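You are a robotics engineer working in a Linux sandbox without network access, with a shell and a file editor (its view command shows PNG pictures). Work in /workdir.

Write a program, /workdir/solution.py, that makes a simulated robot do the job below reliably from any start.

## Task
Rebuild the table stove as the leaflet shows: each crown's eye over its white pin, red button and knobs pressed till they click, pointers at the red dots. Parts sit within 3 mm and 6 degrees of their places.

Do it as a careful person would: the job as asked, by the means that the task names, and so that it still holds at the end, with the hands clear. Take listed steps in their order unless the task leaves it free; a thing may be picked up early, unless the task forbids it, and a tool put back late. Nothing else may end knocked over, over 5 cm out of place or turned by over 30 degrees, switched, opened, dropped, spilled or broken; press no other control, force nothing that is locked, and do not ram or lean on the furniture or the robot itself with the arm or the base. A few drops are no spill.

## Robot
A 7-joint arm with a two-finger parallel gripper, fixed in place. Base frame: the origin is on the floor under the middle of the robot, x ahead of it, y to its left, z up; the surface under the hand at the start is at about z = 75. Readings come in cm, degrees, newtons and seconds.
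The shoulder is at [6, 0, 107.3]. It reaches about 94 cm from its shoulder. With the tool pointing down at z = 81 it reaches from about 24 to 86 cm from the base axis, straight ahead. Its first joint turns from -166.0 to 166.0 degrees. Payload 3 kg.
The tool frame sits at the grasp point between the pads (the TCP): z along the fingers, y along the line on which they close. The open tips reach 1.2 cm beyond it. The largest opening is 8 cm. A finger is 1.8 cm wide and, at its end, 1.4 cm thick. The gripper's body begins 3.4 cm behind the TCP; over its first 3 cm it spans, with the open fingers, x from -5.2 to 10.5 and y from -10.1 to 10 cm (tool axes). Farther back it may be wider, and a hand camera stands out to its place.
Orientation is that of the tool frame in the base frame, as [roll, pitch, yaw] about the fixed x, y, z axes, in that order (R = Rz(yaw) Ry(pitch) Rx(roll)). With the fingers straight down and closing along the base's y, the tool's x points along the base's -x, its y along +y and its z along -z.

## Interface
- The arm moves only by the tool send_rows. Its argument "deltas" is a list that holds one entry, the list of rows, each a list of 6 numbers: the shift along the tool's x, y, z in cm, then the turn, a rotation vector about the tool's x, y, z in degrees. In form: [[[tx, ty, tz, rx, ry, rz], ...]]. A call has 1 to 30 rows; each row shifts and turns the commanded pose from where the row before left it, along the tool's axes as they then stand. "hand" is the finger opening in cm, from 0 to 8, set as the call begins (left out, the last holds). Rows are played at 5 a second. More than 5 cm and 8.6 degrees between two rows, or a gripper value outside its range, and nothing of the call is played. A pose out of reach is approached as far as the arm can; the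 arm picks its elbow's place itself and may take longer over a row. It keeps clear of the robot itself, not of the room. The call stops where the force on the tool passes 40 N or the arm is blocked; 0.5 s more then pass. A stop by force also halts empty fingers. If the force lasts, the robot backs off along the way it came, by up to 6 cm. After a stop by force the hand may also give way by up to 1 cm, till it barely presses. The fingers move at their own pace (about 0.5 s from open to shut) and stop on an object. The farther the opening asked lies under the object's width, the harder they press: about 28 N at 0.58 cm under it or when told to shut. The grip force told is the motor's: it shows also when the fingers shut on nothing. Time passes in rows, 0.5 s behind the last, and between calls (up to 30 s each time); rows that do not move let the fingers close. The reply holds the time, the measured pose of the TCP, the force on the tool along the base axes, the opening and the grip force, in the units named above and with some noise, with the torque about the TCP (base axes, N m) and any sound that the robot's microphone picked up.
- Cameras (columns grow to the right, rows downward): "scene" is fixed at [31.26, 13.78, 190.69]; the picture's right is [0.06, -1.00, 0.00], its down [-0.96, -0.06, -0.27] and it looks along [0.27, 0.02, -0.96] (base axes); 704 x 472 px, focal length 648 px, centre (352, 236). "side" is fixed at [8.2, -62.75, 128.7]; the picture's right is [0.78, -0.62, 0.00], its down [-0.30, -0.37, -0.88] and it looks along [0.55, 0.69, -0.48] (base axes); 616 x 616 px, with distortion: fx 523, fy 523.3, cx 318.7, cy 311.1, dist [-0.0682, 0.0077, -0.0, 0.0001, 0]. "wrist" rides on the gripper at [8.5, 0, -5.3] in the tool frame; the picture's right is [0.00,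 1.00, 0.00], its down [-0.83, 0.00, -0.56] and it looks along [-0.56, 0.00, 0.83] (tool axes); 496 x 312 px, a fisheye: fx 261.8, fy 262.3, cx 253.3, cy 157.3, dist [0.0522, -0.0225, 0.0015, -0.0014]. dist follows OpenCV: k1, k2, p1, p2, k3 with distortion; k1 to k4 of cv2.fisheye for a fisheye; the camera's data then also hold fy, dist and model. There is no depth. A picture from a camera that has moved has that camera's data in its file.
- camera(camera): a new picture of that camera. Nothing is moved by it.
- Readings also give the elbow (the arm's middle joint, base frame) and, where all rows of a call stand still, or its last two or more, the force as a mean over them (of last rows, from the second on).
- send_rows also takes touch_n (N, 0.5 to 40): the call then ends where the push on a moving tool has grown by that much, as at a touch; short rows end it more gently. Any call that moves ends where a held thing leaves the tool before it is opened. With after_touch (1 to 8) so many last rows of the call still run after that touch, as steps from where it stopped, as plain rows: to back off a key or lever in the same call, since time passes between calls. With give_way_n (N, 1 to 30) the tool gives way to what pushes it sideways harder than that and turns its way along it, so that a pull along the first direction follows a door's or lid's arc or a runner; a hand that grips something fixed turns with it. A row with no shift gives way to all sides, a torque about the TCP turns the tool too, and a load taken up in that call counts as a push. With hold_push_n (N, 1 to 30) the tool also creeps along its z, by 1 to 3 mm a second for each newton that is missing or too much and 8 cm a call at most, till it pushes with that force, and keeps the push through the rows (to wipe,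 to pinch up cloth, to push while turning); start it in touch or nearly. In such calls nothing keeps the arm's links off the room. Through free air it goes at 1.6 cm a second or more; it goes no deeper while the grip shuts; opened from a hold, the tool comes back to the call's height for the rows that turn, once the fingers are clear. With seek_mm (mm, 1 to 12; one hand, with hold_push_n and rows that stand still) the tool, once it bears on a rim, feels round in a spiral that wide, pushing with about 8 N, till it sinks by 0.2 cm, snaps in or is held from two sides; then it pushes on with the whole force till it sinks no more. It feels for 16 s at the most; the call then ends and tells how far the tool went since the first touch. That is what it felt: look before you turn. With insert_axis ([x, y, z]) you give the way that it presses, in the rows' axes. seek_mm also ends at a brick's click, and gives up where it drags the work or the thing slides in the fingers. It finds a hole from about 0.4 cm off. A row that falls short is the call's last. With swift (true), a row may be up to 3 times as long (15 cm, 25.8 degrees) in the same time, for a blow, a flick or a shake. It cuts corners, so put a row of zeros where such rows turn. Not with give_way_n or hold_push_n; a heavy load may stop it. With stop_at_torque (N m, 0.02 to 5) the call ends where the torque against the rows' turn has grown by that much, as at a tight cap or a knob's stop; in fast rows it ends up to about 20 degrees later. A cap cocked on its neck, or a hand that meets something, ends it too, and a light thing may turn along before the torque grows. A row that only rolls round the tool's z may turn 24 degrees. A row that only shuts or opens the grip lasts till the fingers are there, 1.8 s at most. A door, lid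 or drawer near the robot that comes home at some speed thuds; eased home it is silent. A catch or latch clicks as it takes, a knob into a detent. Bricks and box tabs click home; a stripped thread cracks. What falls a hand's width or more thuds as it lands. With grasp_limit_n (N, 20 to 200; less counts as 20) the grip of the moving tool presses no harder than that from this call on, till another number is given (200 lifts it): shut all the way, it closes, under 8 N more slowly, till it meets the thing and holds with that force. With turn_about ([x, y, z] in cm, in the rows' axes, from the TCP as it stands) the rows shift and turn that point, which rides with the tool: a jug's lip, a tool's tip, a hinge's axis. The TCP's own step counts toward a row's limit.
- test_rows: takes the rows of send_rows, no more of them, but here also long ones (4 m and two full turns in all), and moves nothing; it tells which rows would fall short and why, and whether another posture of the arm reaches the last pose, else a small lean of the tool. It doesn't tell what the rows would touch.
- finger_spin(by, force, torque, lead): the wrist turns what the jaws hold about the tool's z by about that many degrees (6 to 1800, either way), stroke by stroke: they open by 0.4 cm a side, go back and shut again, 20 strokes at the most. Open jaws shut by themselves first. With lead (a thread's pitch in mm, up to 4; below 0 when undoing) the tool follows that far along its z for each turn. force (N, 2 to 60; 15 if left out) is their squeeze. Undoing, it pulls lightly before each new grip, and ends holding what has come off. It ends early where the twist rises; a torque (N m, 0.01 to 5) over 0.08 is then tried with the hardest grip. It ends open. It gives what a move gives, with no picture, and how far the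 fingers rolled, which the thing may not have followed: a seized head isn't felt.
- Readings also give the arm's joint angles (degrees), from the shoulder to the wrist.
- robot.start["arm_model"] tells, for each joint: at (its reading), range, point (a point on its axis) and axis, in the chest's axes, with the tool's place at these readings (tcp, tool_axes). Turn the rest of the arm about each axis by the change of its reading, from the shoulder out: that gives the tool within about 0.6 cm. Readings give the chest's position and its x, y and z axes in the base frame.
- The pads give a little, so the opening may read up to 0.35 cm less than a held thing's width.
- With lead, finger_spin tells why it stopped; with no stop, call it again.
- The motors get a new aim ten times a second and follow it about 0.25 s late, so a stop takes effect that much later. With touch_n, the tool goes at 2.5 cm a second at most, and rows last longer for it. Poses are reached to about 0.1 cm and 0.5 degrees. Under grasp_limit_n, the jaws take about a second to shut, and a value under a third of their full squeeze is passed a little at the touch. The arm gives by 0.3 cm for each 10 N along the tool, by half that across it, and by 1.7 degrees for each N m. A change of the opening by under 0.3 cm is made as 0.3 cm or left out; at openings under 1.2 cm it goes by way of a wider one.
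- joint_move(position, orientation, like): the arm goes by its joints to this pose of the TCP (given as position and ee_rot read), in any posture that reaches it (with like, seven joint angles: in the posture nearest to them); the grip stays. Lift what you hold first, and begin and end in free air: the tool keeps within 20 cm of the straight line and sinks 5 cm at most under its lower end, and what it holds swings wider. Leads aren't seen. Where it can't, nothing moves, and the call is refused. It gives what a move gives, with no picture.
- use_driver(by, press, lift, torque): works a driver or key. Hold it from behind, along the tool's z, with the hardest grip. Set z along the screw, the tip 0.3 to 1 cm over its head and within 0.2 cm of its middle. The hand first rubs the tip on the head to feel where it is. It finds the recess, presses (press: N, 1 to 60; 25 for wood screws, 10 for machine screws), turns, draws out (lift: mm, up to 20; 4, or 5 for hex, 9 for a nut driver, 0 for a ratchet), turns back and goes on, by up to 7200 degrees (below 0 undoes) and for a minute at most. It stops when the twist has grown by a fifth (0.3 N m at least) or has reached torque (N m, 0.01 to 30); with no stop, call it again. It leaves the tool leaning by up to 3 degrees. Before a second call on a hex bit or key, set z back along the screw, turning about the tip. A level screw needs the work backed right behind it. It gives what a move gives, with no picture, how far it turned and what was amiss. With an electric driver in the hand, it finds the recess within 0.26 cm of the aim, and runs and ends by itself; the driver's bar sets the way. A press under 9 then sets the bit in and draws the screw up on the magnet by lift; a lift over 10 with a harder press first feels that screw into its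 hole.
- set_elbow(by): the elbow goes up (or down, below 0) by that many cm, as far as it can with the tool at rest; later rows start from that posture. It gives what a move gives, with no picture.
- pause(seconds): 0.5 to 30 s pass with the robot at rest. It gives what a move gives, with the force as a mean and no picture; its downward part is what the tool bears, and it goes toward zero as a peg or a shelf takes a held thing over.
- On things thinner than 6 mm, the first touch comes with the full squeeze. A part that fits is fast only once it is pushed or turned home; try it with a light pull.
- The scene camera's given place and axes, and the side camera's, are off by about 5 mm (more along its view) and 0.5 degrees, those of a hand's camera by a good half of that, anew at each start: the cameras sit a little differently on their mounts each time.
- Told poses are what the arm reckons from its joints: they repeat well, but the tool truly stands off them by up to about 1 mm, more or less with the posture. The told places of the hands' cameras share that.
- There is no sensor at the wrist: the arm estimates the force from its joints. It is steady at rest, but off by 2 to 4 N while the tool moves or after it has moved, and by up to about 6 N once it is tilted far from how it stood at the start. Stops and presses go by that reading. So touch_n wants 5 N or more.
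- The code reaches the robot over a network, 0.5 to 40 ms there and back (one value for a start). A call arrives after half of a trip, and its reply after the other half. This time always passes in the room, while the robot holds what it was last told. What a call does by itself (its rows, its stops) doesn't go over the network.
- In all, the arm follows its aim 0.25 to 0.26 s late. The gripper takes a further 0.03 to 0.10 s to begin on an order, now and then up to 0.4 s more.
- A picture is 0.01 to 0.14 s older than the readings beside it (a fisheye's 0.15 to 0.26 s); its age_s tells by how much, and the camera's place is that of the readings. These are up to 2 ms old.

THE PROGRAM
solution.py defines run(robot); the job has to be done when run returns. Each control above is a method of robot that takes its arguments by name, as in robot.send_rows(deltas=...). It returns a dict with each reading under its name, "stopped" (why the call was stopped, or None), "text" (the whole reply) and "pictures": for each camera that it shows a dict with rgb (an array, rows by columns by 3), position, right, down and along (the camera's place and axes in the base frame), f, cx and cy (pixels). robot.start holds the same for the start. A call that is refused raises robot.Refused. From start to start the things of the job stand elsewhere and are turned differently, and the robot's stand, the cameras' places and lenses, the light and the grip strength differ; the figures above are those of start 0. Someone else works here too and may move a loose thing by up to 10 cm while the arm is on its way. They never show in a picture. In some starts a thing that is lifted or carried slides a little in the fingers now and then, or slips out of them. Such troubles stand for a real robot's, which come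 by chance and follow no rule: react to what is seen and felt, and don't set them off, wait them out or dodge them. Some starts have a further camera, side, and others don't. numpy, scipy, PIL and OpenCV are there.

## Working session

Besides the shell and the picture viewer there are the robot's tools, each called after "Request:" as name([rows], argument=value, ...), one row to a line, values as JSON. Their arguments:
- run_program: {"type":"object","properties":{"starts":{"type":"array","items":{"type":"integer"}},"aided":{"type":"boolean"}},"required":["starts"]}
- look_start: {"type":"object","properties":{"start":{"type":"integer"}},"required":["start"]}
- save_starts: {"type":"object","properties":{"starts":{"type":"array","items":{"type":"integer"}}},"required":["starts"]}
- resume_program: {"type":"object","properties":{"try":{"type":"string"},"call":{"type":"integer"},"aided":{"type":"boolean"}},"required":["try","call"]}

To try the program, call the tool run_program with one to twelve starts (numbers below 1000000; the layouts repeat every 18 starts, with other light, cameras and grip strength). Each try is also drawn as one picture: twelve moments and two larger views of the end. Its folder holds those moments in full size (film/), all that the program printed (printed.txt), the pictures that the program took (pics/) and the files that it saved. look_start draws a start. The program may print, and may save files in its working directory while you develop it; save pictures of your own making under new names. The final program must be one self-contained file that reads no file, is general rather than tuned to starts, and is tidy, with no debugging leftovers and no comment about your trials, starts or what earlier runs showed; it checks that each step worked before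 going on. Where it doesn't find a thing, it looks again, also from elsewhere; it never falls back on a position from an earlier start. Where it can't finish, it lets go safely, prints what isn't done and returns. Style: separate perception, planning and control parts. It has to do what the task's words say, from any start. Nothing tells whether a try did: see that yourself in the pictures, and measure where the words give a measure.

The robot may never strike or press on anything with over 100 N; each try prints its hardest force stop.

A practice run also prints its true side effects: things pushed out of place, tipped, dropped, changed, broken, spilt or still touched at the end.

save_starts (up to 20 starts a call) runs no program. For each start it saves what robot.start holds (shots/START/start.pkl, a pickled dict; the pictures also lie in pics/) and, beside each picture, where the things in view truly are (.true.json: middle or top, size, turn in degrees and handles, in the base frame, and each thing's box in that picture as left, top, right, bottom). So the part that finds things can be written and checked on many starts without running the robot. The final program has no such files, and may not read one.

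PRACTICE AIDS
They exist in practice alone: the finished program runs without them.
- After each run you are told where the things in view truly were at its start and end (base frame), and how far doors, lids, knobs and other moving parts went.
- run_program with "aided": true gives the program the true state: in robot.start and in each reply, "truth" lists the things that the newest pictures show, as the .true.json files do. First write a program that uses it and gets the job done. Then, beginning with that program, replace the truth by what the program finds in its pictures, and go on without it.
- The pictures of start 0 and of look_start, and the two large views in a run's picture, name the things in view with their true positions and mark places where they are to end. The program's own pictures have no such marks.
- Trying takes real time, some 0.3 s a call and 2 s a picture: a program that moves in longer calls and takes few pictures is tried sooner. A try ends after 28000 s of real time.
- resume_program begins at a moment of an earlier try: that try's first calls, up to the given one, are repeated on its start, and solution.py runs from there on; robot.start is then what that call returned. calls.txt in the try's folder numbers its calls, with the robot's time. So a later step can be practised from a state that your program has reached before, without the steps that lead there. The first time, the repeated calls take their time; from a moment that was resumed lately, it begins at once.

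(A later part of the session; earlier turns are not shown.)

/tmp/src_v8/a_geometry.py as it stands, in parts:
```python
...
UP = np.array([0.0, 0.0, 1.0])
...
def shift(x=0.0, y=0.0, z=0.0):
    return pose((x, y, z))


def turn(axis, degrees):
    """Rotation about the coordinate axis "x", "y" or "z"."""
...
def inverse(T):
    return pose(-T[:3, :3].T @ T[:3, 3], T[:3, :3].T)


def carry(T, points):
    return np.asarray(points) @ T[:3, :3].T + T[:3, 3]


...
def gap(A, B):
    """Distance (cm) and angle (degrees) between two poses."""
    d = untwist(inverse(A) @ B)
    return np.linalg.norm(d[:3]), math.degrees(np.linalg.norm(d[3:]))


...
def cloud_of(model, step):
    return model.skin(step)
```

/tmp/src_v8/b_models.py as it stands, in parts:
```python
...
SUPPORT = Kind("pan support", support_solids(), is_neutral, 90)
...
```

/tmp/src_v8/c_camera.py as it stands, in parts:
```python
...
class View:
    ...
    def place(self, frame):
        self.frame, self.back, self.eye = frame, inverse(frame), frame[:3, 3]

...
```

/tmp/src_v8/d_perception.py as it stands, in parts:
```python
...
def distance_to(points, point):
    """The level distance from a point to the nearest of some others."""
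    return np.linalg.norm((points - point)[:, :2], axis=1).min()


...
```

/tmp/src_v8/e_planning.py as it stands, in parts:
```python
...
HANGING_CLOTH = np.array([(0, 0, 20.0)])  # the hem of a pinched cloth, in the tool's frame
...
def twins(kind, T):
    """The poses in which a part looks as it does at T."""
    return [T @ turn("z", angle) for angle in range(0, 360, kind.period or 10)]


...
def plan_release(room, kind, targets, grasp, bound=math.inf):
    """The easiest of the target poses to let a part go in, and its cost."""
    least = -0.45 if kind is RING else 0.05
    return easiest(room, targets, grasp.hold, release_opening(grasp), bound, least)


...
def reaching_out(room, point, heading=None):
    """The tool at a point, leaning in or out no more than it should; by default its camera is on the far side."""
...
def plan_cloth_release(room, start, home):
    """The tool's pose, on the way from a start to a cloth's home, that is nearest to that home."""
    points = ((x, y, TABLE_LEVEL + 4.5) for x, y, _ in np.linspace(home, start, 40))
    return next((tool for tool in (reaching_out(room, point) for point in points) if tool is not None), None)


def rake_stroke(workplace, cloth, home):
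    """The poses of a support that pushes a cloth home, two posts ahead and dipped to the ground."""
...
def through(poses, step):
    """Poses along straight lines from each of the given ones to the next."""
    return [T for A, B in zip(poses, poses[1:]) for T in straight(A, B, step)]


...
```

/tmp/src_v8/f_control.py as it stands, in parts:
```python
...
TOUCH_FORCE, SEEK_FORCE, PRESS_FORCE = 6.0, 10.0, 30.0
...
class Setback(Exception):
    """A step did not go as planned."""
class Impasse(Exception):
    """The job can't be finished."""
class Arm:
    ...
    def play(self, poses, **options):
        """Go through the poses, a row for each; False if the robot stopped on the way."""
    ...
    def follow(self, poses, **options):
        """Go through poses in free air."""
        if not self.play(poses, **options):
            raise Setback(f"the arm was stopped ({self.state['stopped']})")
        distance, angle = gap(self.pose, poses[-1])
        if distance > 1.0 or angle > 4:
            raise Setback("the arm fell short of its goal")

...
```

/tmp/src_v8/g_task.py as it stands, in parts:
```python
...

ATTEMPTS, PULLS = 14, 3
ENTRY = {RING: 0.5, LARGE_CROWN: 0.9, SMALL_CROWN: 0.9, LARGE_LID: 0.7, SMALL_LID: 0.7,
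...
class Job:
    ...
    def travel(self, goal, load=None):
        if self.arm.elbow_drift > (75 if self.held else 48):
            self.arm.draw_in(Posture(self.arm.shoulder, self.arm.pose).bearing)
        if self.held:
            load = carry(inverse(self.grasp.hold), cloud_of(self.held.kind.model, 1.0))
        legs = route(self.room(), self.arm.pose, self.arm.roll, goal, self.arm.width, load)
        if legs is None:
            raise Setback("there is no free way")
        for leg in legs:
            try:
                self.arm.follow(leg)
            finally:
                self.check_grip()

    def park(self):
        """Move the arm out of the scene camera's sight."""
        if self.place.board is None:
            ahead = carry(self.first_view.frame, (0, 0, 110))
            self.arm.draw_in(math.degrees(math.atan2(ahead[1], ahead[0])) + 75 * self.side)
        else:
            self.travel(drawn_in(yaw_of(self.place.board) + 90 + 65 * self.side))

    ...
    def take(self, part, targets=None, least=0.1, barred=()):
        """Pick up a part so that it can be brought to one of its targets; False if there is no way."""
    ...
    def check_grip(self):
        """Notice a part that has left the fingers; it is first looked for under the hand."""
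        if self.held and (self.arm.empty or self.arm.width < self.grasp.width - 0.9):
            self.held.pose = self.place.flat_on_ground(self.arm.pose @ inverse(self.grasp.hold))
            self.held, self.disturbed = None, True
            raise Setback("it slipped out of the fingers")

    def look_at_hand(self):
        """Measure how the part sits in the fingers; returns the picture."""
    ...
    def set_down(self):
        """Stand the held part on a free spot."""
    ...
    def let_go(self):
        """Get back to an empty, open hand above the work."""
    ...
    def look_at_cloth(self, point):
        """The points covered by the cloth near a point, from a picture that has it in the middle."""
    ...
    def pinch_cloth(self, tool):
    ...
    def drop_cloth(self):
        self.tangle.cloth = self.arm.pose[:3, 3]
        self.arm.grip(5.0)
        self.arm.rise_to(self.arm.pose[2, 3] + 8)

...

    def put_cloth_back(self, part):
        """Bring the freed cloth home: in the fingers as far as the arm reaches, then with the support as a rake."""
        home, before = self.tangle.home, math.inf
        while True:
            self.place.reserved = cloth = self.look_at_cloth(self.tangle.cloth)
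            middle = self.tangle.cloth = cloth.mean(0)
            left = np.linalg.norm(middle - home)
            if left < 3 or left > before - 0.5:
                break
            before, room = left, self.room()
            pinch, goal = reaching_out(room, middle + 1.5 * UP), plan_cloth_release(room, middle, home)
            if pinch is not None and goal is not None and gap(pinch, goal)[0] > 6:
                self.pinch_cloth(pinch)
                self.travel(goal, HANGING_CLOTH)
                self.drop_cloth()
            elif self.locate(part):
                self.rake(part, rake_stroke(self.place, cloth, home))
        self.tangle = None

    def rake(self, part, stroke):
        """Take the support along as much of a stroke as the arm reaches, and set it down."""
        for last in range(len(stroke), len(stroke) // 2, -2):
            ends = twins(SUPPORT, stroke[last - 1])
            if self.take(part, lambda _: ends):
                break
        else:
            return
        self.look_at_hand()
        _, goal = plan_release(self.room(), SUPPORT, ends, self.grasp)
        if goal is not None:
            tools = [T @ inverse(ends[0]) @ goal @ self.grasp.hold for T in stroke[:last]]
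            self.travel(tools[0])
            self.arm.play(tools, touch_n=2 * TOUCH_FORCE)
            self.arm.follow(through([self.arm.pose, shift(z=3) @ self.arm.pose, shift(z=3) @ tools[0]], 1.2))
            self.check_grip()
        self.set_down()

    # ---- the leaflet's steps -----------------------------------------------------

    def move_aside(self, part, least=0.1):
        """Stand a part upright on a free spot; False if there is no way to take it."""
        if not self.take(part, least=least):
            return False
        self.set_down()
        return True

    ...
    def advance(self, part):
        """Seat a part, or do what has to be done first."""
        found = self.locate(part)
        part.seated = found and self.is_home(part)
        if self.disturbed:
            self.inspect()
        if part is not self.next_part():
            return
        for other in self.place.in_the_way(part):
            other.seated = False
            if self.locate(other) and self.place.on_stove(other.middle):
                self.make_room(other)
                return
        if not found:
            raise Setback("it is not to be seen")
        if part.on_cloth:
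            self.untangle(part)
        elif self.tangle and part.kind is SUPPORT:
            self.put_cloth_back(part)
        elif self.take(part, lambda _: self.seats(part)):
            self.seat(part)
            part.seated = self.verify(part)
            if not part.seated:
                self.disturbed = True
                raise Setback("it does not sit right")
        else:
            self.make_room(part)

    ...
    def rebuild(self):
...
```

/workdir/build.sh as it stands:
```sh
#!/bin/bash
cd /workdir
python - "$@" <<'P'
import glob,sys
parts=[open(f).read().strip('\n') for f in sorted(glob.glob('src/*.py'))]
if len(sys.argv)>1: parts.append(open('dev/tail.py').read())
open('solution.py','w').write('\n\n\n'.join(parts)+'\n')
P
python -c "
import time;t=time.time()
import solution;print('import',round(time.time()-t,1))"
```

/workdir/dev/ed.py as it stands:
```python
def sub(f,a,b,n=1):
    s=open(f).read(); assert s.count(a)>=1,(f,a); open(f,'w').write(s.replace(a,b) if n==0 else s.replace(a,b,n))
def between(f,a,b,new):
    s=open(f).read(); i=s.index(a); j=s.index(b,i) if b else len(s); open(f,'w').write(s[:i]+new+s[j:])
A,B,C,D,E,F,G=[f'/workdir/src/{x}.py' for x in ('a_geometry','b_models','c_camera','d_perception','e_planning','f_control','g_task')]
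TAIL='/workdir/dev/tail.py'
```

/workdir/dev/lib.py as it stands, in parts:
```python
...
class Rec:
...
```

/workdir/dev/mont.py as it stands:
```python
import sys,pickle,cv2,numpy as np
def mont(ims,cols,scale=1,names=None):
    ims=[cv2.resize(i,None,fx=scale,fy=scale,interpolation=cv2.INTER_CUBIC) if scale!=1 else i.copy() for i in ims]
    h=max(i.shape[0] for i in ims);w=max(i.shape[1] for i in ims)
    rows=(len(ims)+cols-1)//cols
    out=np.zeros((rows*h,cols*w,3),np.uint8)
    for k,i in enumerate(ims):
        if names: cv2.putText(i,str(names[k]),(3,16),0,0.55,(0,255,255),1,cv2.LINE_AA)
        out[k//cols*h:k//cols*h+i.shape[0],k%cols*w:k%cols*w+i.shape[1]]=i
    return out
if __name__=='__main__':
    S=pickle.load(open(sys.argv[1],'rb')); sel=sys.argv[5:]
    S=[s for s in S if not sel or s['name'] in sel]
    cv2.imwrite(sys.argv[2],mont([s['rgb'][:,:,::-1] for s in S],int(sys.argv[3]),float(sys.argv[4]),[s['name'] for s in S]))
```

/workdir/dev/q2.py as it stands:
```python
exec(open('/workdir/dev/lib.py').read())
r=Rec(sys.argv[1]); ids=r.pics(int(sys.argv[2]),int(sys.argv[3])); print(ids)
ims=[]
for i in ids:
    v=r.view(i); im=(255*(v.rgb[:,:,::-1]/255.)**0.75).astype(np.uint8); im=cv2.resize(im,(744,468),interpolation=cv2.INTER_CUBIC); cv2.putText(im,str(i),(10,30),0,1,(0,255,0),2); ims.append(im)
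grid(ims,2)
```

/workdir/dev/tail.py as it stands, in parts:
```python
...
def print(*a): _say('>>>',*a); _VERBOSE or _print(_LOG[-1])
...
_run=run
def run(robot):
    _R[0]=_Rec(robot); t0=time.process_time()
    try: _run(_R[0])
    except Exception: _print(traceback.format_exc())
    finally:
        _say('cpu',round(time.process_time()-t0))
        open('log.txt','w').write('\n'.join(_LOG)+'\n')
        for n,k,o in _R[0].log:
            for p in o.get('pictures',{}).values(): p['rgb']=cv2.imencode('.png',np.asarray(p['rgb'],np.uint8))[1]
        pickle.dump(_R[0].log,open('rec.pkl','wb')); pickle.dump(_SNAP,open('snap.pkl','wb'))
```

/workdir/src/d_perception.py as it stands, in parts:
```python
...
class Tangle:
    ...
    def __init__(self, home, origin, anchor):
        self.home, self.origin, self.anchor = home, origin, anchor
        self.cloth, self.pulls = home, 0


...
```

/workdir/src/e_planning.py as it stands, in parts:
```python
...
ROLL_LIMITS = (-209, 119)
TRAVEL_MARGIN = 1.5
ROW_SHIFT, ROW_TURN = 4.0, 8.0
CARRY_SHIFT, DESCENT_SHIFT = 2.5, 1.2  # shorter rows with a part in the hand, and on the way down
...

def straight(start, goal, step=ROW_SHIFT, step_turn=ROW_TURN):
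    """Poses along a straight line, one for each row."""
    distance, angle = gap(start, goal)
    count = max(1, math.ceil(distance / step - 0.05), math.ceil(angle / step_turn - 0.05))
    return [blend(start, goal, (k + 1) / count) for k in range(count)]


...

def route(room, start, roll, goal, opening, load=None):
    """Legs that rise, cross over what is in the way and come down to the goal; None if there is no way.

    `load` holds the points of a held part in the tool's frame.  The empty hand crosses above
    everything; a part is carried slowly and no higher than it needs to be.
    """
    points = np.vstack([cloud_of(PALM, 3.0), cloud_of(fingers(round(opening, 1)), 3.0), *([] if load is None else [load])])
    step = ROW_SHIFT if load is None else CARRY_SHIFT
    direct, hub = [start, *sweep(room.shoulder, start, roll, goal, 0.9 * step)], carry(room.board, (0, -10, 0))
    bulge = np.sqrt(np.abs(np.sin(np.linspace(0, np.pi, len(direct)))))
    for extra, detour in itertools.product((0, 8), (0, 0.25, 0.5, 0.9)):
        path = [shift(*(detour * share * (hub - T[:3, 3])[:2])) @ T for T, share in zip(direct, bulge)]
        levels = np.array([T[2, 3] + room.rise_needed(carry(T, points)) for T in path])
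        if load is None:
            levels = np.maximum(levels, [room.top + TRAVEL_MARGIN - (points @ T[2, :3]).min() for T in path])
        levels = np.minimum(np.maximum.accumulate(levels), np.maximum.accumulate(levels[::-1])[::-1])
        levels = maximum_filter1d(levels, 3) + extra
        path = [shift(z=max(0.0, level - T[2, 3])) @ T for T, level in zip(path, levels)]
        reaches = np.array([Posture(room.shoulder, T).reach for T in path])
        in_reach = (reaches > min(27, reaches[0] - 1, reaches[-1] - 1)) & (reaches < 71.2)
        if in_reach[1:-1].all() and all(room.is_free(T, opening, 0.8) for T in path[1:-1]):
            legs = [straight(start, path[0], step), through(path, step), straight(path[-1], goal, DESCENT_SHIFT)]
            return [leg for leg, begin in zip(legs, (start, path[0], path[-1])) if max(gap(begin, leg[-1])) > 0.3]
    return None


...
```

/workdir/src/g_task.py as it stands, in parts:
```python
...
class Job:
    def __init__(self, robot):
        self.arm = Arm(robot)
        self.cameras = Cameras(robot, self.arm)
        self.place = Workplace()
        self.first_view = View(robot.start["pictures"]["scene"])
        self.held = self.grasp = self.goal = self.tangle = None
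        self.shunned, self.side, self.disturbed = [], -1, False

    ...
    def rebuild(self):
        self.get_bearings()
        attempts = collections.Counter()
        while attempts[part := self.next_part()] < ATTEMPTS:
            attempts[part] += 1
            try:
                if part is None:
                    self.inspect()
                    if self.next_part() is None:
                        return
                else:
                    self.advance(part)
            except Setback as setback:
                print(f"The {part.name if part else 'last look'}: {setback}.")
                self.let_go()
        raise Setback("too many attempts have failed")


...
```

```bash
cd /workdir && grep -v "  fit in\|  identify\|  refit\|turn in\|is_home" runs/053_start25/log.txt | cut -c1-220 | tail -n 170
```

```text
#271 t408 advance ==== left pan support False
#279 t417 examine left pan support at [40.4 52.1 77.1] -> True (40.45 52.08 75.07 yaw 134.8 lean 0.2)
#285 t425 look_at_cloth [53.5 53.8 76.7] area 400 home [91.1 52.8 76.7]
#285 t425 find_snag [ 6.9 -2.2  0. ]
#285 t425 swing_to_trail 18
#285 t425 plan_grasp left pan support cost 0.0 [4.66 4.66 4.02 | -2.4 5.7 45.0] head 90 lean 6 reach 61.6 bend 49 roll -27
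#297 t441 find_in_hand score 0.54 change [0.31 -0.09 -0.45 | 1.5 7.8 -0.8] width 0.66
#304 t459 advance ==== left pan support False
#312 t468 examine left pan support at [27.1 52.6 76. ] -> True (27.68 52.41 74.28 yaw 88.4 lean 12.8)
#318 t480 look_at_cloth [36.1 58.7 76.7] area 293 home [91.1 52.8 76.7]
#318 t480 find_snag [6.2 3.7 0. ]
#318 t480 swing_to_trail -31
#318 t480 plan_pinch (41.82 59.19 77.00 yaw 90.0 lean 180.0) head 0 lean 0 reach 61.1 bend 40 roll 59
#322 t490    ! stopped in row 21: the force on the tool changed by as much  None [41.8, 59.35, 76.45] [0.0, -0.3, 1.6] 7.0 
#324 t499 pinch_up [41.84, 59.32, 76.43] [0.4, -1.3, 8.1] width 0.38
#324 t499 plan_pull 6 (38.22 57.60 77.90 yaw 0.0 lean 180.0) head -119 lean 0 reach 57.9 bend 37 roll -180 -> (50.64 61.43 77.90 yaw 0.0 lean 180.0) head -126 lean 0 reach 67.7 bend 53 roll -180
#344 t529    tug 0.2 38.2:0 39.0:3 39.8:2 40.4:2 41.2:5 41.9:6 42.5:10 43.9:6 44.2:8 45.2:6 45.7:10 46.2:18 47.8:11 48.0:13 48.7:18 49.8:16 50.2:21 50.5:24
#346 t533 advance ==== left pan support False
#353 t542 draw_in 67 [69.6, -24.4, 4.7, 136.3, 2.3, 67.9, -144.2]
#356 t546 examine left pan support at [27.2 52.4 76.3] -> True (27.87 52.55 74.10 yaw 90.0 lean 11.7)
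#362 t557 look_at_cloth [40.4 57.  76.7] area 318 home [91.1 52.8 76.7]
#362 t557 find_snag [7.2 0.5 0. ]
#362 t557 swing_to_trail -4
#362 t557 plan_pinch (43.28 52.85 77.00 yaw 90.0 lean 180.0) head 0 lean 0 reach 56.7 bend 34 roll 55
#366 t569    ! stopped in row 20: the force on the tool changed by as much  None [43.35, 52.87, 76.69] [-1.0, -0.2, 3.2] 7.0 
#368 t574 pinch_up [43.32, 52.9, 76.69] [-2.1, -1.9, 8.0] width 0.45
#368 t574 plan_pull 6 (39.69 53.32 77.90 yaw 0.0 lean 180.0) head -122 lean 0 reach 55.0 bend 33 roll -180 -> (52.67 53.88 77.90 yaw 0.0 lean 180.0) head -131 lean 0 reach 63.1 bend 44 roll -180
#387 t604    tug 0.38 39.1:11 40.0:22 41.0:27 41.9:34 43.4:22 43.5:24 44.5:24 45.1:26 47.5:2 46.9:1 47.6:3 48.5:2 49.2:2 49.9:8 51.1:2 51.7:2 52.5:1 52.7:1
#389 t611 advance ==== left pan support False
#397 t621 examine left pan support at [27.5 52.6 76.1] -> True (27.72 49.10 74.12 yaw 90.1 lean 12.0)
#400 t626 look_at_cloth [48.2 53.4 76.7] area 311 home [91.1 52.8 76.7]
#400 t626 plan_cloth_release (76.76 53.01 79.50 yaw -143.2 lean 141.0) head -143 lean 39 reach 70.7 bend 15 roll -180
#404 t638    ! stopped in row 20: the force on the tool changed by as much  None [48.18, 53.59, 77.87] [-0.4, -0.6, 2.9] 7.0 
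#406 t643 pinch_up [48.11, 53.59, 77.72] [-0.4, 0.8, 7.6] width 0.82
#416 t668 look_at_cloth [79.2 54.1 76.7] area 232 home [91.1 52.8 76.7]
#416 t668 plan_cloth_release False
#422 t678 examine left pan support at [27.3 49.1 76.1] -> True (27.72 49.13 74.09 yaw 0.1 lean 11.9)
#422 t678 rake_stroke (62.54 55.90 77.09 yaw -6.2 lean 7.0) -> (82.73 53.71 75.89 yaw -6.2 lean 7.0)
#422 t678 plan_grasp left pan support cost 2.4 [4.75 4.75 4.17 | -42.1 -17.4 -129.5] head -138 lean 29 reach 62.1 bend 74 roll -159
#434 t696 find_in_hand score 0.41 change [-0.09 0.02 0.12 | 0.1 0.6 -0.6] width 0.68
#434 t696 plan_set_down (36.29 49.41 75.00 yaw -15.0 lean 0.0) head -149 lean 35 reach 67.8 bend 88 roll -163
#447 t722 look_at_cloth [79.1 54.2 76.7] area 233 home [91.1 52.8 76.7]
#447 t722 advance ==== left pan support False
#453 t730 examine left pan support at [36.4 49.5 77. ] -> True (36.39 49.46 75.07 yaw -15.3 lean 0.3)
#453 t730 plan_grasp left pan support cost 0.0 [4.63 4.63 3.95 | 0.0 0.0 45.0] head 30 lean 0 reach 55.6 bend 35 roll 26
#464 t748 find_in_hand score 0.76 change [-0.01 -0.03 0.00 | -0.1 0.2 0.1] width 0.68
#469 t758 find_in_hand score 0.77 change [-0.00 0.04 -0.01 | 0.1 0.3 0.1] width 0.68
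#473 t762 find_in_hand score 0.71 change [0.00 -0.03 -0.01 | 0.0 0.2 -0.0] width 0.68
#477 t770    ! stopped in row 12: the force on the tool changed by as much  None [62.83, 22.93, 85.72] [-0.4, -0.3, 0.9] 0.68 
#477 t770 insert left pan support True left [-0.02 0.02 -0.04 | -0.1 0.1 0.2] head 42 lean 3 reach 51.6 bend 35 roll -17 j7 -20.7
#482 t776 sits_well left pan support True 1v [-0.04 -0.01 0.02 | -0.1 -0.0 -0.3] sight 0.62
#482 t776 advance ==== left pan support True
#488 t786 examine right pan support at [ 75.5 -28.4  77.2] -> True (75.33 -28.33 75.74 yaw 8.8 lean 6.2)
#488 t786 plan_grasp right pan support cost 0.0 [4.63 4.63 3.95 | 0.0 0.0 45.0] head 144 lean 6 reach 61.5 bend 48 roll -171
#500 t806 find_in_hand score 0.79 change [-0.08 0.02 -0.20 | 0.2 8.8 -3.7] width 0.68
#505 t816 find_in_hand score 0.11 change [0.33 0.04 -0.42 | 10.1 -3.0 -2.3] width 0.92
#505 t816 >>> The right pan support: it does not sit in the fingers as it should.
#506 t823 plan_set_down (63.61 -24.66 76.20 yaw 0.0 lean 0.0) head 49 lean 9 reach 58.4 bend 45 roll -57
#521 t847 examine right pan support at [ 63.8 -24.7  78.2] -> False (63.79 -24.73 76.20 yaw 0.7 lean 0.0)
#523 t857 take_stock right pan support (73.63 -25.22 75.63 yaw 12.2 lean 0.8); left knob (60.50 34.74 76.20 yaw -62.5 lean 0.7); right knob (49.73 -12.55 76.20 yaw 178.8 lean 0.2); red button (47.50 -20.15 75.00 yaw 0.0 
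#523 t857 candidates right pan support [[73.6, -25.2, 77.6]]
#529 t878 examine right pan support at [ 73.6 -25.2  77.6] -> True (73.44 -25.30 76.31 yaw 12.0 lean 0.2)
#538 t892 sits_well left pan support True 3v [-0.03 -0.01 0.07 | 0.1 -0.3 -0.4] sight 0.97
#538 t892 sits_well small lid True 3v [-0.18 -0.02 0.07 | 1.3 -0.3 0.0] sight 1.00
#538 t892 sits_well large lid True 3v [-0.08 -0.04 -0.01 | -1.9 2.6 -0.0] sight 0.89
#538 t892 sits_well small crown True 3v [-0.11 -0.09 0.27 | -3.7 1.6 0.3] sight 0.64
#538 t892 sits_well large crown True 3v [0.04 0.01 0.32 | 0.4 -1.8 -0.8] sight 0.51
#538 t892 sits_well right drip ring False 3v [0.05 0.01 -0.09 | -0.1 0.2 0.0] sight 0.83
#547 t906 sits_well right drip ring False 3v [0.05 0.01 -0.09 | -0.1 0.2 0.0] sight 0.83
#547 t906 sits_well left drip ring True 3v [-0.02 -0.04 -0.09 | 0.2 -0.1 -0.0] sight 0.73
#547 t906 inspect ==== ['right drip ring', 'right pan support', 'left knob', 'right knob', 'red button']
#547 t906 advance ==== right pan support False
#552 t912 examine right drip ring at [57.4  0.8 82.1] -> True (57.40 -0.52 81.67 yaw 9.0 lean 3.7)
#558 t919 examine small lid at [57.2  1.1 84. ] -> True (57.29 1.07 83.18 yaw -4.7 lean 4.6)
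#558 t919 plan_grasp small lid cost 0.1 [0.17 0.00 1.97 | 0.0 8.0 0.0] head -54 lean 6 reach 42.6 bend 30 roll 44
#568 t940 plan_set_down (36.22 -27.64 75.00 yaw -45.0 lean 0.0) head -45 lean 8 reach 36.3 bend 21 roll 2
#572 t950    ! stopped in row 16: the force on the tool changed by as much  None [36.37, -27.8, 76.96] [-2.0, -0.5, 1.1] 4.06 
#574 t953 advance ==== right drip ring False
#582 t963 examine right drip ring at [57.4 -0.5 82.4] -> True (57.39 -0.53 81.66 yaw 11.0 lean 3.6)
#588 t970 examine small crown at [57.3  1.  83.1] -> True (57.49 0.97 81.84 yaw -93.0 lean 3.9)
#588 t970 plan_grasp small crown cost 0.1 [0.10 0.14 2.34 | -8.7 -4.5 -124.8] head 142 lean 5 reach 43.6 bend 32 roll -150
#598 t984 plan_set_down (57.28 -21.93 76.20 yaw -105.0 lean 0.0) head 130 lean 8 reach 50.3 bend 37 roll -159
#604 t996 advance ==== right drip ring False
#612 t1005 examine right drip ring at [57.3 -0.5 82.4] -> True (57.39 -0.54 81.69 yaw 6.2 lean 3.8)
#612 t1005 plan_grasp right drip ring cost 0.0 [0.00 -5.86 1.96 | 15.0 0.0 0.0] head 86 lean 11 reach 52.5 bend 49 roll -89
#622 t1020    ! stopped in row 8: the force on the tool changed by as much a None [62.35, -1.0, 86.51] [-0.2, -0.1, -0.1] 0.13 
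#624 t1023 >>> The right drip ring: it does not come away.
#633 t1034 examine right drip ring at [57.1 -0.6 83.7] -> True (57.39 -0.31 81.63 yaw 29.2 lean 4.2)
#633 t1034 plan_grasp right drip ring cost 0.3 [0.00 -5.70 1.91 | 7.0 0.0 0.0] head 79 lean 5 reach 49.4 bend 37 roll -86
#645 t1051 find_in_hand score 0.67 change [0.08 0.03 0.04 | 0.4 0.7 -2.6] width 0.13
#650 t1057 find_in_hand score 0.67 change [0.02 -0.05 -0.08 | -0.3 -0.1 0.4] width 0.13
#654 t1062 find_in_hand score 0.72 change [0.01 0.00 0.01 | -0.1 0.1 -0.2] width 0.13
#658 t1069 insert right drip ring True left [-0.02 -0.09 0.02 | 0.2 -0.0 0.1] head 90 lean 25 reach 58.0 bend 69 roll -90 j7 -79.9
#663 t1075 sits_well right drip ring True 1v [0.01 0.11 -0.07 | -0.0 0.0 0.0] sight 0.75
#663 t1075 advance ==== right drip ring True
#673 t1086 examine small crown at [ 57.3 -22.   77.2] -> True (57.42 -22.01 76.19 yaw -104.6 lean 0.2)
#673 t1086 plan_grasp small crown cost 0.0 [0.02 0.08 2.35 | -3.7 -2.8 -105.0] head 150 lean 4 reach 49.2 bend 31 roll -174
#686 t1105 find_in_hand score 0.81 change [-0.01 0.05 -0.09 | -0.5 0.0 -0.3] width 4.02
#689 t1109 find_in_hand score 0.80 change [0.02 -0.04 -0.04 | 0.5 0.1 0.1] width 4.02
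#693 t1113 find_in_hand score 0.77 change [-0.01 -0.01 0.00 | -0.1 0.3 0.2] width 4.02
#697 t1119    ! stopped in row 15: the force on the tool changed by as much  None [57.4, 0.79, 84.37] [-0.3, 0.4, 1.6] 4.02 
#697 t1119 insert small crown True left [0.09 0.05 -0.06 | -0.1 0.0 0.1] head 162 lean 1 reach 42.6 bend 28 roll -163 j7 -145.4
#702 t1125 sits_well small crown True 1v [0.04 0.00 -0.03 | -0.0 0.1 0.2] sight 0.96
#702 t1125 advance ==== small crown True
#711 t1136 examine small lid at [ 36.3 -27.7  75.8] -> True (36.30 -27.71 74.94 yaw -70.5 lean 0.1)
#711 t1136 plan_grasp small lid cost 0.2 [0.25 0.00 1.95 | 0.0 12.0 0.0] head -41 lean 12 reach 37.9 bend 27 roll -1
#724 t1154 find_in_hand score 0.98 change [0.02 -0.03 0.04 | 1.1 -0.8 0.7] width 4.08
#728 t1160 find_in_hand score 0.84 change [0.05 0.03 -0.02 | 0.1 0.3 0.4] width 4.08
#732 t1164 find_in_hand score 0.65 change [-0.06 -0.02 0.10 | -0.4 -0.7 -0.6] width 4.08
#735 t1168    ! stopped in row 11: the force on the tool changed by as much  None [57.43, 0.95, 85.17] [0.2, 1.0, 0.9] 4.08 
#735 t1168 insert small lid True left [0.02 0.00 -0.14 | 0.0 0.1 0.1] head 7 lean 7 reach 45.2 bend 40 roll -2 j7 11.3
#740 t1174 sits_well small lid True 1v [-0.01 0.03 0.02 | 0.8 0.1 0.0] sight 0.87
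#740 t1174 advance ==== small lid True
#746 t1182 examine right pan support at [ 73.4 -25.3  78.3] -> True (73.46 -25.29 76.26 yaw 12.0 lean 0.3)
#746 t1182 plan_grasp right pan support cost 0.0 [4.63 4.63 3.95 | 0.0 0.0 45.0] head 57 lean 0 reach 65.2 bend 50 roll -72
#757 t1198 find_in_hand score 0.75 change [0.03 -0.01 0.04 | -0.1 0.3 -0.0] width 0.68
#761 t1206 find_in_hand score 0.74 change [0.00 0.02 0.04 | 0.1 0.4 0.1] width 0.68
#764 t1210 find_in_hand score 0.75 change [0.03 -0.01 -0.01 | -0.0 0.1 -0.0] width 0.68
#768 t1218    ! stopped in row 12: the force on the tool changed by as much  None [61.99, 5.23, 85.64] [-1.8, -0.7, 2.0] 0.68 
#768 t1218 insert right pan support True left [0.02 -0.08 -0.07 | -0.1 0.3 -0.1] head 43 lean 3 reach 46.4 bend 29 roll -35 j7 -15.0
#773 t1224 sits_well right pan support True 1v [0.08 0.01 0.06 | -0.1 -0.1 -0.1] sight 0.62
#773 t1224 advance ==== right pan support True
#782 t1234 examine left knob at [60.5 34.7 76.6] -> True (60.54 34.60 76.20 yaw -60.1 lean 0.1)
#782 t1234 plan_grasp left knob cost 2.2 [-0.25 0.00 2.72 | -18.8 0.0 179.0] head 120 lean 12 reach 56.9 bend 39 roll -70
#785 t1241 draw_in 32 [32.9, -29.9, 2.9, 141.0, 1.5, 68.9, -72.5]
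#795 t1255 find_in_hand score 0.89 change [0.04 0.05 0.03 | -0.0 -1.0 0.3] width 3.34
#800 t1261 find_in_hand score 0.89 change [-0.02 -0.04 0.06 | 0.0 0.5 0.1] width 3.34
#804 t1264 find_in_hand score 0.87 change [0.05 0.03 -0.06 | -0.1 -0.0 -0.0] width 3.34
#808 t1272    ! stopped in row 20: the force on the tool changed by as much  None [46.33, 19.23, 83.36] [0.5, -0.6, 1.6] 3.34 
#813 t1277    ! None snap [46.36, 19.23, 83.24] [-4.1, -4.7, 19.5] 3.34 
#814 t1277 insert left knob True left [-0.05 0.00 0.06 | -0.1 0.1 0.1] head 87 lean 12 reach 37.7 bend 29 roll -37 j7 -38.0
#819 t1284 sits_well left knob True 1v [-0.01 -0.00 -0.01 | -0.0 0.0 -0.5] sight 1.00
#819 t1284 advance ==== left knob True
#829 t1295 examine right knob at [ 49.7 -12.6  76.6] -> True (49.73 -12.60 76.23 yaw 176.1 lean 0.1)
#829 t1295 plan_grasp right knob cost 0.4 [0.00 0.37 2.69 | -14.1 14.1 89.2] head -94 lean 18 reach 40.5 bend 30 roll 42
#841 t1314 find_in_hand score 0.67 change [0.25 -0.05 -0.19 | -0.1 -1.8 0.1] width 1.24
#846 t1320 find_in_hand score 0.70 change [0.15 0.01 0.04 | -0.2 -0.3 -0.4] width 1.24
#849 t1322 find_in_hand score 0.64 change [-0.25 0.01 0.11 | -0.0 2.7 0.2] width 1.24
#853 t1326 find_in_hand score 0.60 change [0.24 -0.02 -0.13 | -0.0 -3.0 0.0] width 1.24
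#857 t1329 find_in_hand score 0.58 change [-0.25 0.00 0.18 | 0.2 3.4 0.1] width 1.24
#860 t1331 find_in_hand score 0.66 change [0.24 0.01 -0.12 | -0.3 -3.3 -0.0] width 1.24
#864 t1334 find_in_hand score 0.66 change [-0.19 0.01 0.11 | 0.1 2.8 0.1] width 1.24
#869 t1342    ! stopped in row 19: the force on the tool changed by as much  None [45.76, 1.42, 83.53] [0.1, -1.0, 0.2] 1.24 
#873 t1346    ! None snap [45.8, 1.39, 83.39] [-6.1, -1.6, 15.0] 1.24 
#874 t1347 insert right knob True left [0.01 -0.02 0.03 | 0.1 -0.3 0.0] head -3 lean 14 reach 36.5 bend 39 roll 3 j7 -1.1
#879 t1352 sits_well right knob True 1v [0.00 -0.00 0.04 | 0.8 -0.1 -0.5] sight 1.00
#879 t1352 advance ==== right knob True
#889 t1364 examine red button at [ 47.5 -20.1  75.9] -> True (47.52 -20.30 74.98 yaw -31.9 lean 0.0)
#889 t1364 plan_grasp red button cost 0.2 [0.25 0.00 1.77 | 0.0 12.0 0.0] head -2 lean 12 reach 42.7 bend 31 roll -15
#902 t1383 find_in_hand score 0.96 change [0.15 -0.01 0.18 | 0.0 -5.2 -0.1] width 1.71
#907 t1389 find_in_hand score 0.90 change [-0.02 -0.02 -0.01 | 0.4 1.7 0.2] width 1.71
#911 t1393 find_in_hand score 0.89 change [-0.01 0.01 0.02 | -0.4 0.7 -0.2] width 1.71
#914 t1398    ! stopped in row 15: the force on the tool changed by as much  snap [46.18, 10.25, 82.25] [-0.4, 0.0, -0.4] 1.71 
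#914 t1398 insert red button True left [-0.03 0.01 -0.00 | -0.0 0.4 0.0] head 17 lean 6 reach 35.0 bend 26 roll 0 j7 -4.7
#919 t1404 sits_well red button True 1v [-0.00 -0.03 0.01 | -0.3 0.3 0.0] sight 1.00
#919 t1404 advance ==== red button True
#929 t1415 sits_well red button True 3v [-0.01 -0.01 -0.03 | 0.0 -0.3 -0.0] sight 0.71
#929 t1415 sits_well right knob True 3v [0.00 0.01 0.02 | 0.3 -0.2 -0.3] sight 1.00
#929 t1415 sits_well left knob True 3v [-0.03 -0.02 -0.02 | -0.3 -0.1 -0.8] sight 0.90
#929 t1415 sits_well right pan support True 3v [0.08 -0.00 0.06 | -0.1 -0.1 -0.1] sight 0.96
#929 t1415 sits_well left pan support True 3v [-0.04 -0.03 0.06 | 0.0 -0.2 -0.5] sight 0.96
#929 t1415 sits_well small lid True 3v [-0.02 0.01 0.04 | -0.7 1.2 0.0] sight 1.00
#929 t1415 sits_well large lid True 3v [-0.02 -0.08 -0.06 | -3.0 3.0 0.0] sight 0.95
#929 t1415 sits_well small crown True 3v [-0.01 -0.02 0.14 | -1.9 0.6 -0.5] sight 0.57
#929 t1415 sits_well large crown True 3v [0.03 -0.04 0.27 | -0.3 -1.9 -0.6] sight 0.56
#929 t1415 sits_well right drip ring True 3v [0.03 0.13 -0.09 | -0.1 0.2 -0.0] sight 0.76
#929 t1415 sits_well left drip ring True 3v [-0.03 -0.06 -0.08 | 0.0 -0.2 0.0] sight 0.73
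#929 t1415 inspect ==== []
#931 t1429 >>> The stove is rebuilt.
#931 t1429 cpu 163
```

```bash
cd /workdir && export OMP_NUM_THREADS=1 OPENBLAS_NUM_THREADS=1 && python dev/q2.py 053_start25 486 524 && python - <<'E'
exec(open('/workdir/dev/lib.py').read())
r=Rec('053_start25')
for i in range(496,523):
    n,k,o=r.log[i]
    if n!='camera': print(i,n,len(k.get('deltas',[[]])[0]),{a:b for a,b in k.items() if a!='deltas'},o['position'],o['ee_rot'],o['force'],o['grip_width'],o['stopped'],o.get('heard'))
E
```

```text
[488, 493, 500, 505, 518, 521, 523]
496 send_rows 10 {'touch_n': 7.0} [70.09, -24.88, 80.3] [-175.2, 4.8, -36.0] [-0.7, 0.1, -0.6] 2.08 None None
497 send_rows 4 {'hand': 0.0} [70.09, -24.87, 80.3] [-175.2, 4.8, -36.0] [-0.7, 0.2, 0.6] 0.68 None None
498 send_rows 9 {'touch_n': 12.0} [70.08, -24.92, 84.82] [-175.2, 5.0, -36.0] [0.5, 0.7, -3.5] 0.68 None None
499 send_rows 3 {} [70.08, -24.91, 84.78] [-175.2, 5.0, -36.0] [0.4, 0.7, -3.4] 0.68 None None
501 send_rows 2 {} [70.06, -24.88, 87.54] [-175.2, 5.1, -36.0] [0.8, 0.0, -0.3] 0.68 None None
502 send_rows 24 {} [61.44, -4.03, 90.91] [177.7, -5.7, 137.1] [-1.2, -2.0, -0.6] 0.94 None None
503 send_rows 2 {} [61.98, -4.07, 89.83] [176.5, -6.0, 136.2] [6.0, 0.9, 13.3] 0.92 None None
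504 send_rows 3 {} [61.96, -4.06, 89.79] [176.6, -6.1, 136.1] [5.5, 0.1, 12.8] 0.92 None None
506 send_rows 3 {} [61.6, -3.98, 91.49] [176.8, -5.8, 136.4] [-1.5, 0.6, -1.9] 0.68 None None
507 send_rows 14 {} [68.18, -19.97, 84.4] [179.8, -9.1, -132.0] [-0.7, 0.5, -2.7] 0.68 None None
508 send_rows 1 {} [68.28, -19.95, 83.63] [-179.7, -9.0, -130.9] [-0.6, 0.8, 3.1] 0.66 None None
509 send_rows 3 {} [68.32, -19.95, 83.59] [-179.7, -9.0, -131.0] [-0.7, 0.0, 2.6] 0.66 None None
510 send_rows 16 {'touch_n': 6.0} [68.38, -19.91, 80.48] [-179.1, -9.2, -130.8] [0.5, 2.2, 5.1] 0.66 None None
511 send_rows 4 {'hand': 1.58} [68.37, -19.93, 80.46] [-179.2, -9.4, -130.8] [0.3, -0.5, 0.9] 1.54 None None
512 send_rows 5 {} [68.18, -20.02, 85.63] [-180.0, -8.8, -130.7] [0.0, 0.0, -0.3] 1.54 None None
513 send_rows 4 {'hand': 2.54} [68.18, -20.02, 85.65] [-180.0, -8.8, -130.7] [-0.2, 0.1, -0.5] 2.55 None None
514 send_rows 4 {} [68.2, -19.99, 89.67] [-180.0, -8.8, -130.7] [1.2, -0.1, -0.6] 2.55 None None
515 send_rows 4 {'hand': 8.0} [68.2, -20.02, 89.68] [-180.0, -8.8, -131.0] [0.9, -0.1, -0.8] 8.0 None None
516 send_rows 4 {} [60.81, -27.72, 93.38] [-179.8, 0.2, -134.7] [-1.1, 0.2, -0.6] 8.0 None None
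517 send_rows 3 {} [60.83, -27.75, 93.38] [-179.9, 0.0, -134.8] [-1.0, -0.2, 0.2] 8.0 None None
519 send_rows 12 {} [66.73, -27.74, 93.39] [-179.9, 0.3, -45.0] [-0.7, -1.1, 0.2] 8.0 None None
520 send_rows 3 {} [66.73, -27.73, 93.39] [-179.8, 0.3, -45.3] [-0.6, -1.0, 0.0] 8.0 None None
522 send_rows 25 {} [18.77, -39.82, 111.84] [179.9, 0.3, 115.0] [0.0, -0.2, 0.3] 8.0 None None
```

View /workdir/v/a.png

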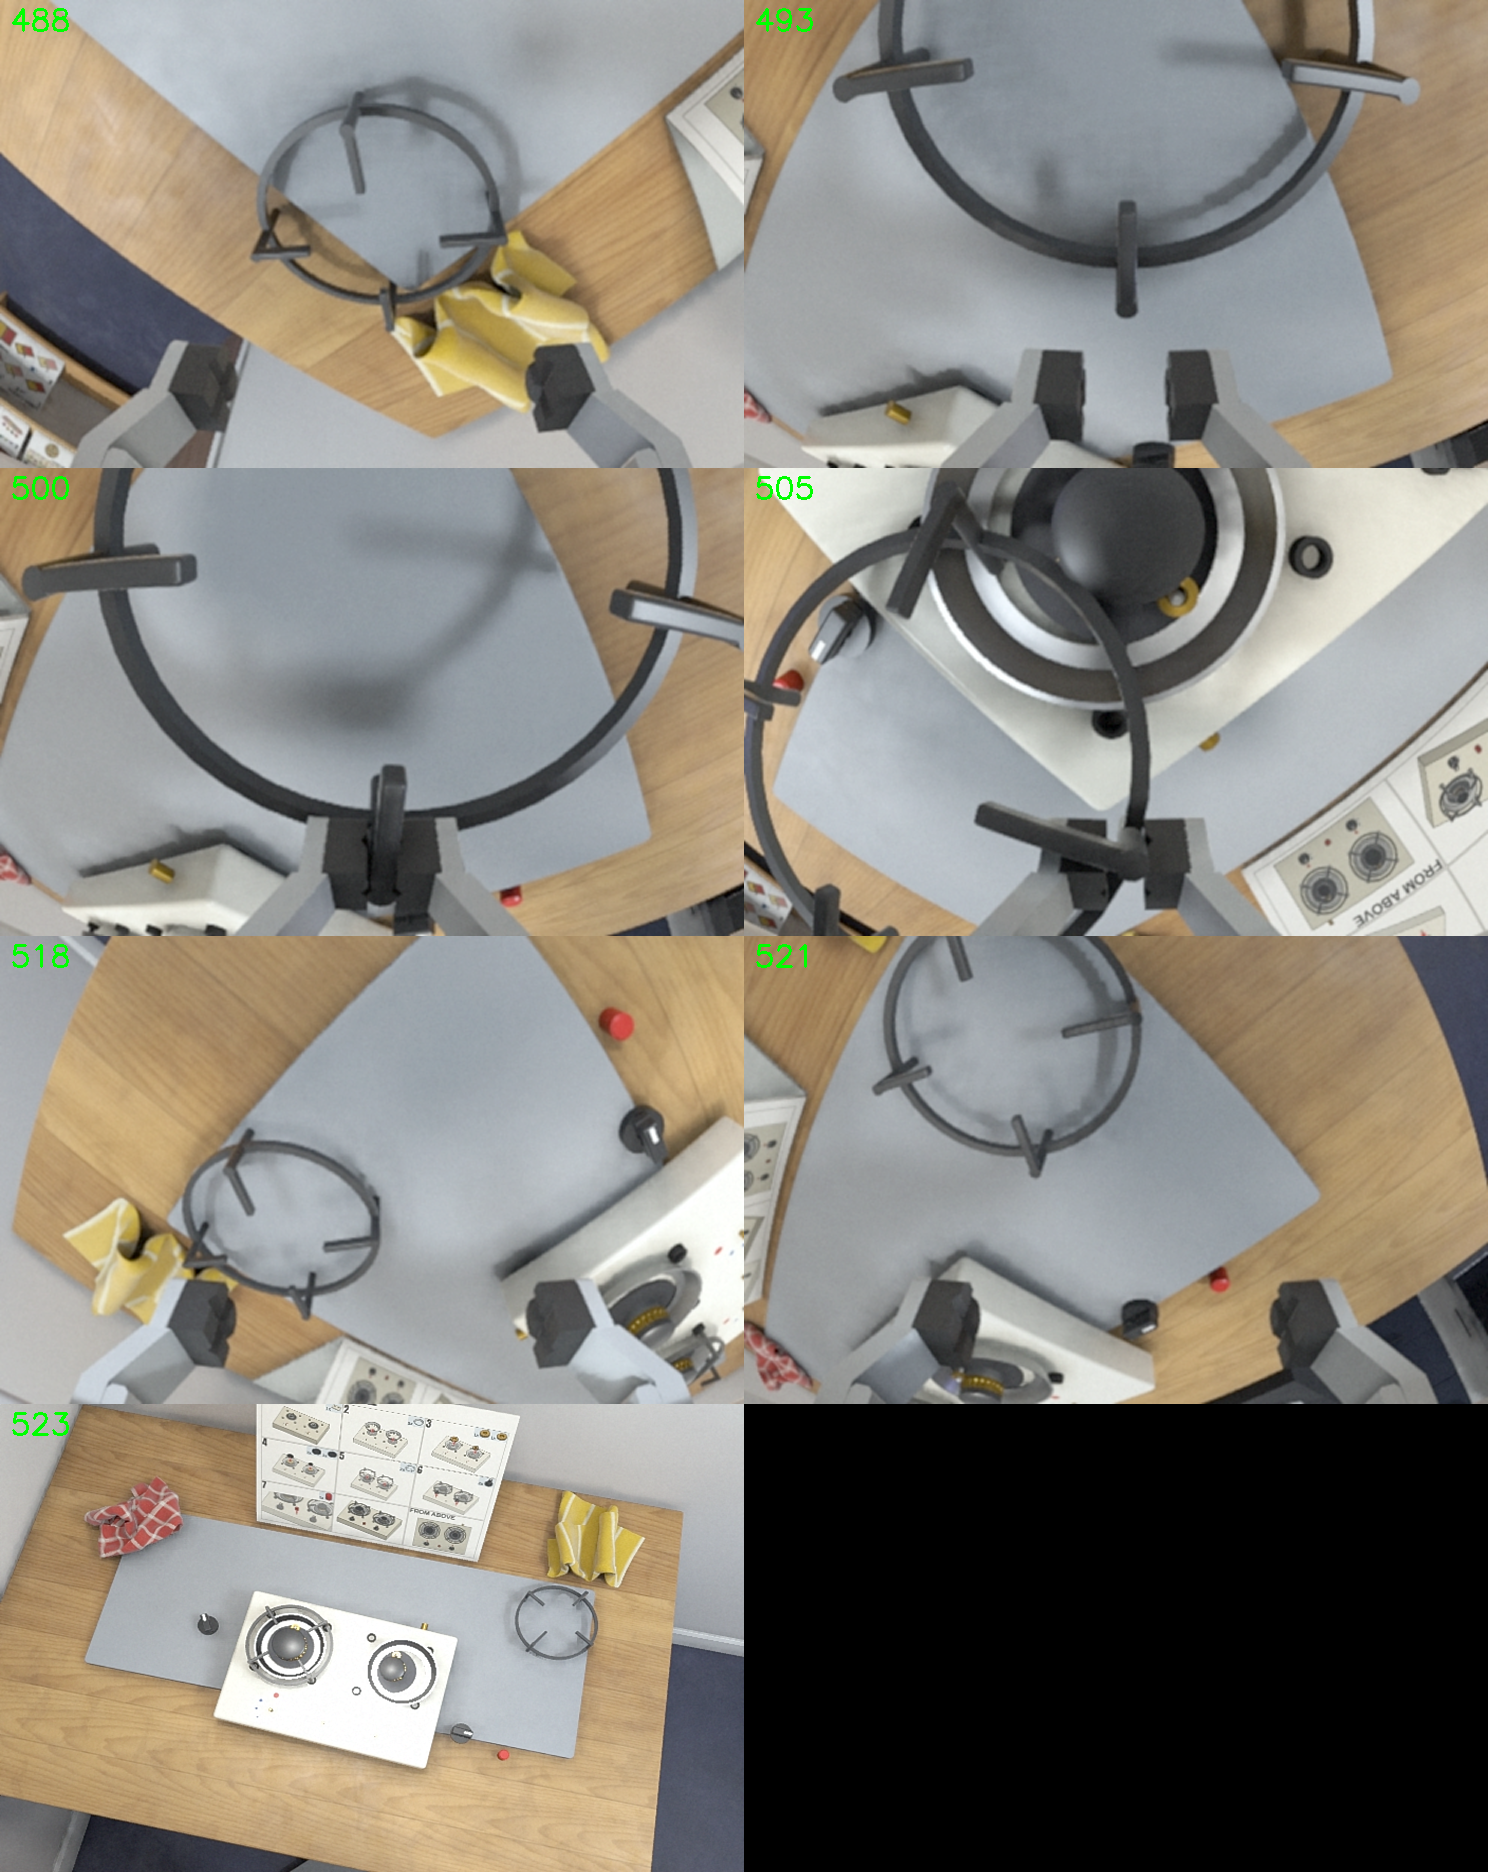

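```bash
cd /workdir && cp -r src /tmp/src_v8b && python - <<'E'
exec(open('dev/ed.py').read())
sub(E,'''def route(room, start, roll, goal, opening, load=None):''','''def load_of(kind, grasp):
    """The points of a held part in the tool's frame, as it hangs and as it may sag between the pads."""
    points = carry(inverse(grasp.hold), cloud_of(kind.model, 1.0))
    return np.vstack([carry(turn("y", angle), points) for angle in (-SAG, 0, SAG)])


def route(room, start, roll, goal, opening, load=None):''')
sub(E,'TRAVEL_MARGIN = 1.5\n','TRAVEL_MARGIN, SAG = 1.5, 10\n')
sub(G,'load = carry(inverse(self.grasp.hold), cloud_of(self.held.kind.model, 1.0))','load = load_of(self.held.kind, self.grasp)')
sub(E,'''def straight(start, goal,''','''def plan_stroke(room, stroke, grasp):
    """The tool's poses along as much of a held support's stroke as is in reach."""
    for count in range(len(stroke), 4, -1):
        _, end = plan_release(room, SUPPORT, twins(SUPPORT, stroke[count - 1]), grasp)
        if end is not None:
            return [T @ inverse(stroke[count - 1]) @ end @ grasp.hold for T in stroke[:count]]
    return None


def straight(start, goal,''')
between(G,'    def put_cloth_back','    # ---- the leaflet','''    def put_cloth_back(self, part):
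        """The next step in bringing the freed cloth home: in the fingers, or with the support as a rake."""
        tangle = self.tangle
        self.place.reserved = cloth = self.look_at_cloth(tangle.cloth)
        middle = tangle.cloth = cloth.mean(0)
        if tangle.stray < 3 or tangle.returns == RETURNS:
            tangle.settled = True
            return
        tangle.returns += 1
        room = self.room()
        pinch, goal = reaching_out(room, middle + 1.5 * UP), plan_cloth_release(room, middle, tangle.home)
        if pinch is not None and goal is not None and gap(pinch, goal)[0] > 6:
            self.pinch_cloth(pinch)
            self.travel(goal, HANGING_CLOTH)
            self.drop_cloth()
        else:
            self.rake(part, rake_stroke(self.place, cloth, tangle.home))

    def rake(self, part, stroke):
        """Take the support along as much of a stroke as the arm reaches, and set it down."""
        if not any(self.take(part, lambda _, end=end: twins(SUPPORT, end)) for end in stroke[:len(stroke) // 2:-2]):
            raise Setback("the cloth is out of reach")
        self.look_at_hand()
        if tools := plan_stroke(self.room(), stroke, self.grasp):
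            self.travel(tools[0])
            self.arm.play(tools, touch_n=2 * TOUCH_FORCE)
            self.arm.follow(through([self.arm.pose, shift(z=3) @ self.arm.pose, shift(z=3) @ tools[0]], 1.2))
            self.check_grip()
        self.set_down()

''')
sub(G,'elif self.tangle and part.kind is SUPPORT:','elif self.tangle and not self.tangle.settled and part.kind is SUPPORT:')
sub(G,'ATTEMPTS, PULLS = 14, 3','ATTEMPTS, PULLS, RETURNS = 20, 3, 5')
sub(D,'''        self.cloth, self.pulls = home, 0
''','''        self.cloth, self.pulls, self.returns, self.settled = home, 0, 0, False

    @property
    def stray(self):
        """How far from its home the cloth was last seen."""
        return np.linalg.norm((self.cloth - self.home)[:2])
''')
E
grep -n "tangle" src/g_task.py
```

```text
26:        self.held = self.grasp = self.goal = self.tangle = None
448:        self.place.reserved = lane = lane_between(self.place, self.tangle.anchor[:3, 3], self.tangle.home)
469:    def untangle(self, part):
472:        tangle = self.tangle = self.tangle or Tangle(cloth.mean(0), part.pose, self.find_anchor(cloth.mean(0)))
474:        swing = swing_to_trail(tangle.anchor, part.middle, snag)
475:        if tangle.pulls == PULLS:
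476:            self.drag(part, cloth, tangle.origin, swing)
479:        hooked = nearest_twin(SUPPORT, tangle.anchor, part.pose)
480:        aside, inwards, _ = carry(inverse(tangle.anchor), part.pose[:3, 3])
485:            self.drag(part, cloth, tangle.anchor, swing)
498:        self.tangle.cloth = self.arm.pose[:3, 3]
507:        self.tangle.pulls += 1
515:        tangle = self.tangle
516:        self.place.reserved = cloth = self.look_at_cloth(tangle.cloth)
517:        middle = tangle.cloth = cloth.mean(0)
518:        if tangle.stray < 3 or tangle.returns == RETURNS:
519:            tangle.settled = True
521:        tangle.returns += 1
523:        pinch, goal = reaching_out(room, middle + 1.5 * UP), plan_cloth_release(room, middle, tangle.home)
529:            self.rake(part, rake_stroke(self.place, cloth, tangle.home))
580:            self.untangle(part)
581:        elif self.tangle and not self.tangle.settled and part.kind is SUPPORT:
```

```bash
cd /workdir && python - <<'E'
exec(open('dev/ed.py').read())
sub(D,'''        self.cloth, self.pulls, self.returns, self.settled = home, 0, 0, False

    @property
    def stray(self):
        """How far from its home the cloth was last seen."""
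        return np.linalg.norm((self.cloth - self.home)[:2])
''','''        self.cloth, self.pulls, self.returns = home, 0, 0
''')
sub(G,'''        if tangle.stray < 3 or tangle.returns == RETURNS:
            tangle.settled = True
            return
''','''        stray = distance_to(middle[None], tangle.home)
        if stray < 3 or tangle.returns == RETURNS:
            self.tangle, self.cloth_astray = None, self.cloth_astray or stray > 5
            return
''')
sub(G,'elif self.tangle and not self.tangle.settled and part.kind is SUPPORT:','elif self.tangle and part.kind is SUPPORT:')
sub(G,"self.shunned, self.side, self.disturbed = [], -1, False","self.shunned, self.side, self.disturbed, self.cloth_astray = [], -1, False, False")
between(G,'def run(robot):',None,'''def run(robot):
    job = Job(robot)
    try:
        job.rebuild()
        job.park()
    except (Setback, Impasse, robot.Refused) as setback:
        print(f"Stopped: {setback}.")
        job.let_go()
    undone = job.undone()
    print(f"Not done: {'; '.join(undone)}." if undone else "The stove is rebuilt.")
''')
sub(G,'''        raise Setback("too many attempts have failed")
''','''        raise Impasse("too many attempts have failed")

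    def undone(self):
        undone = [f"the {part.name} is not on its seat" for part in self.place.parts if not part.seated]
        return undone + (["a cloth is not back in its place"] if self.tangle or self.cloth_astray else [])
''')
E
./build.sh dev
```

```text
import 0.8
```

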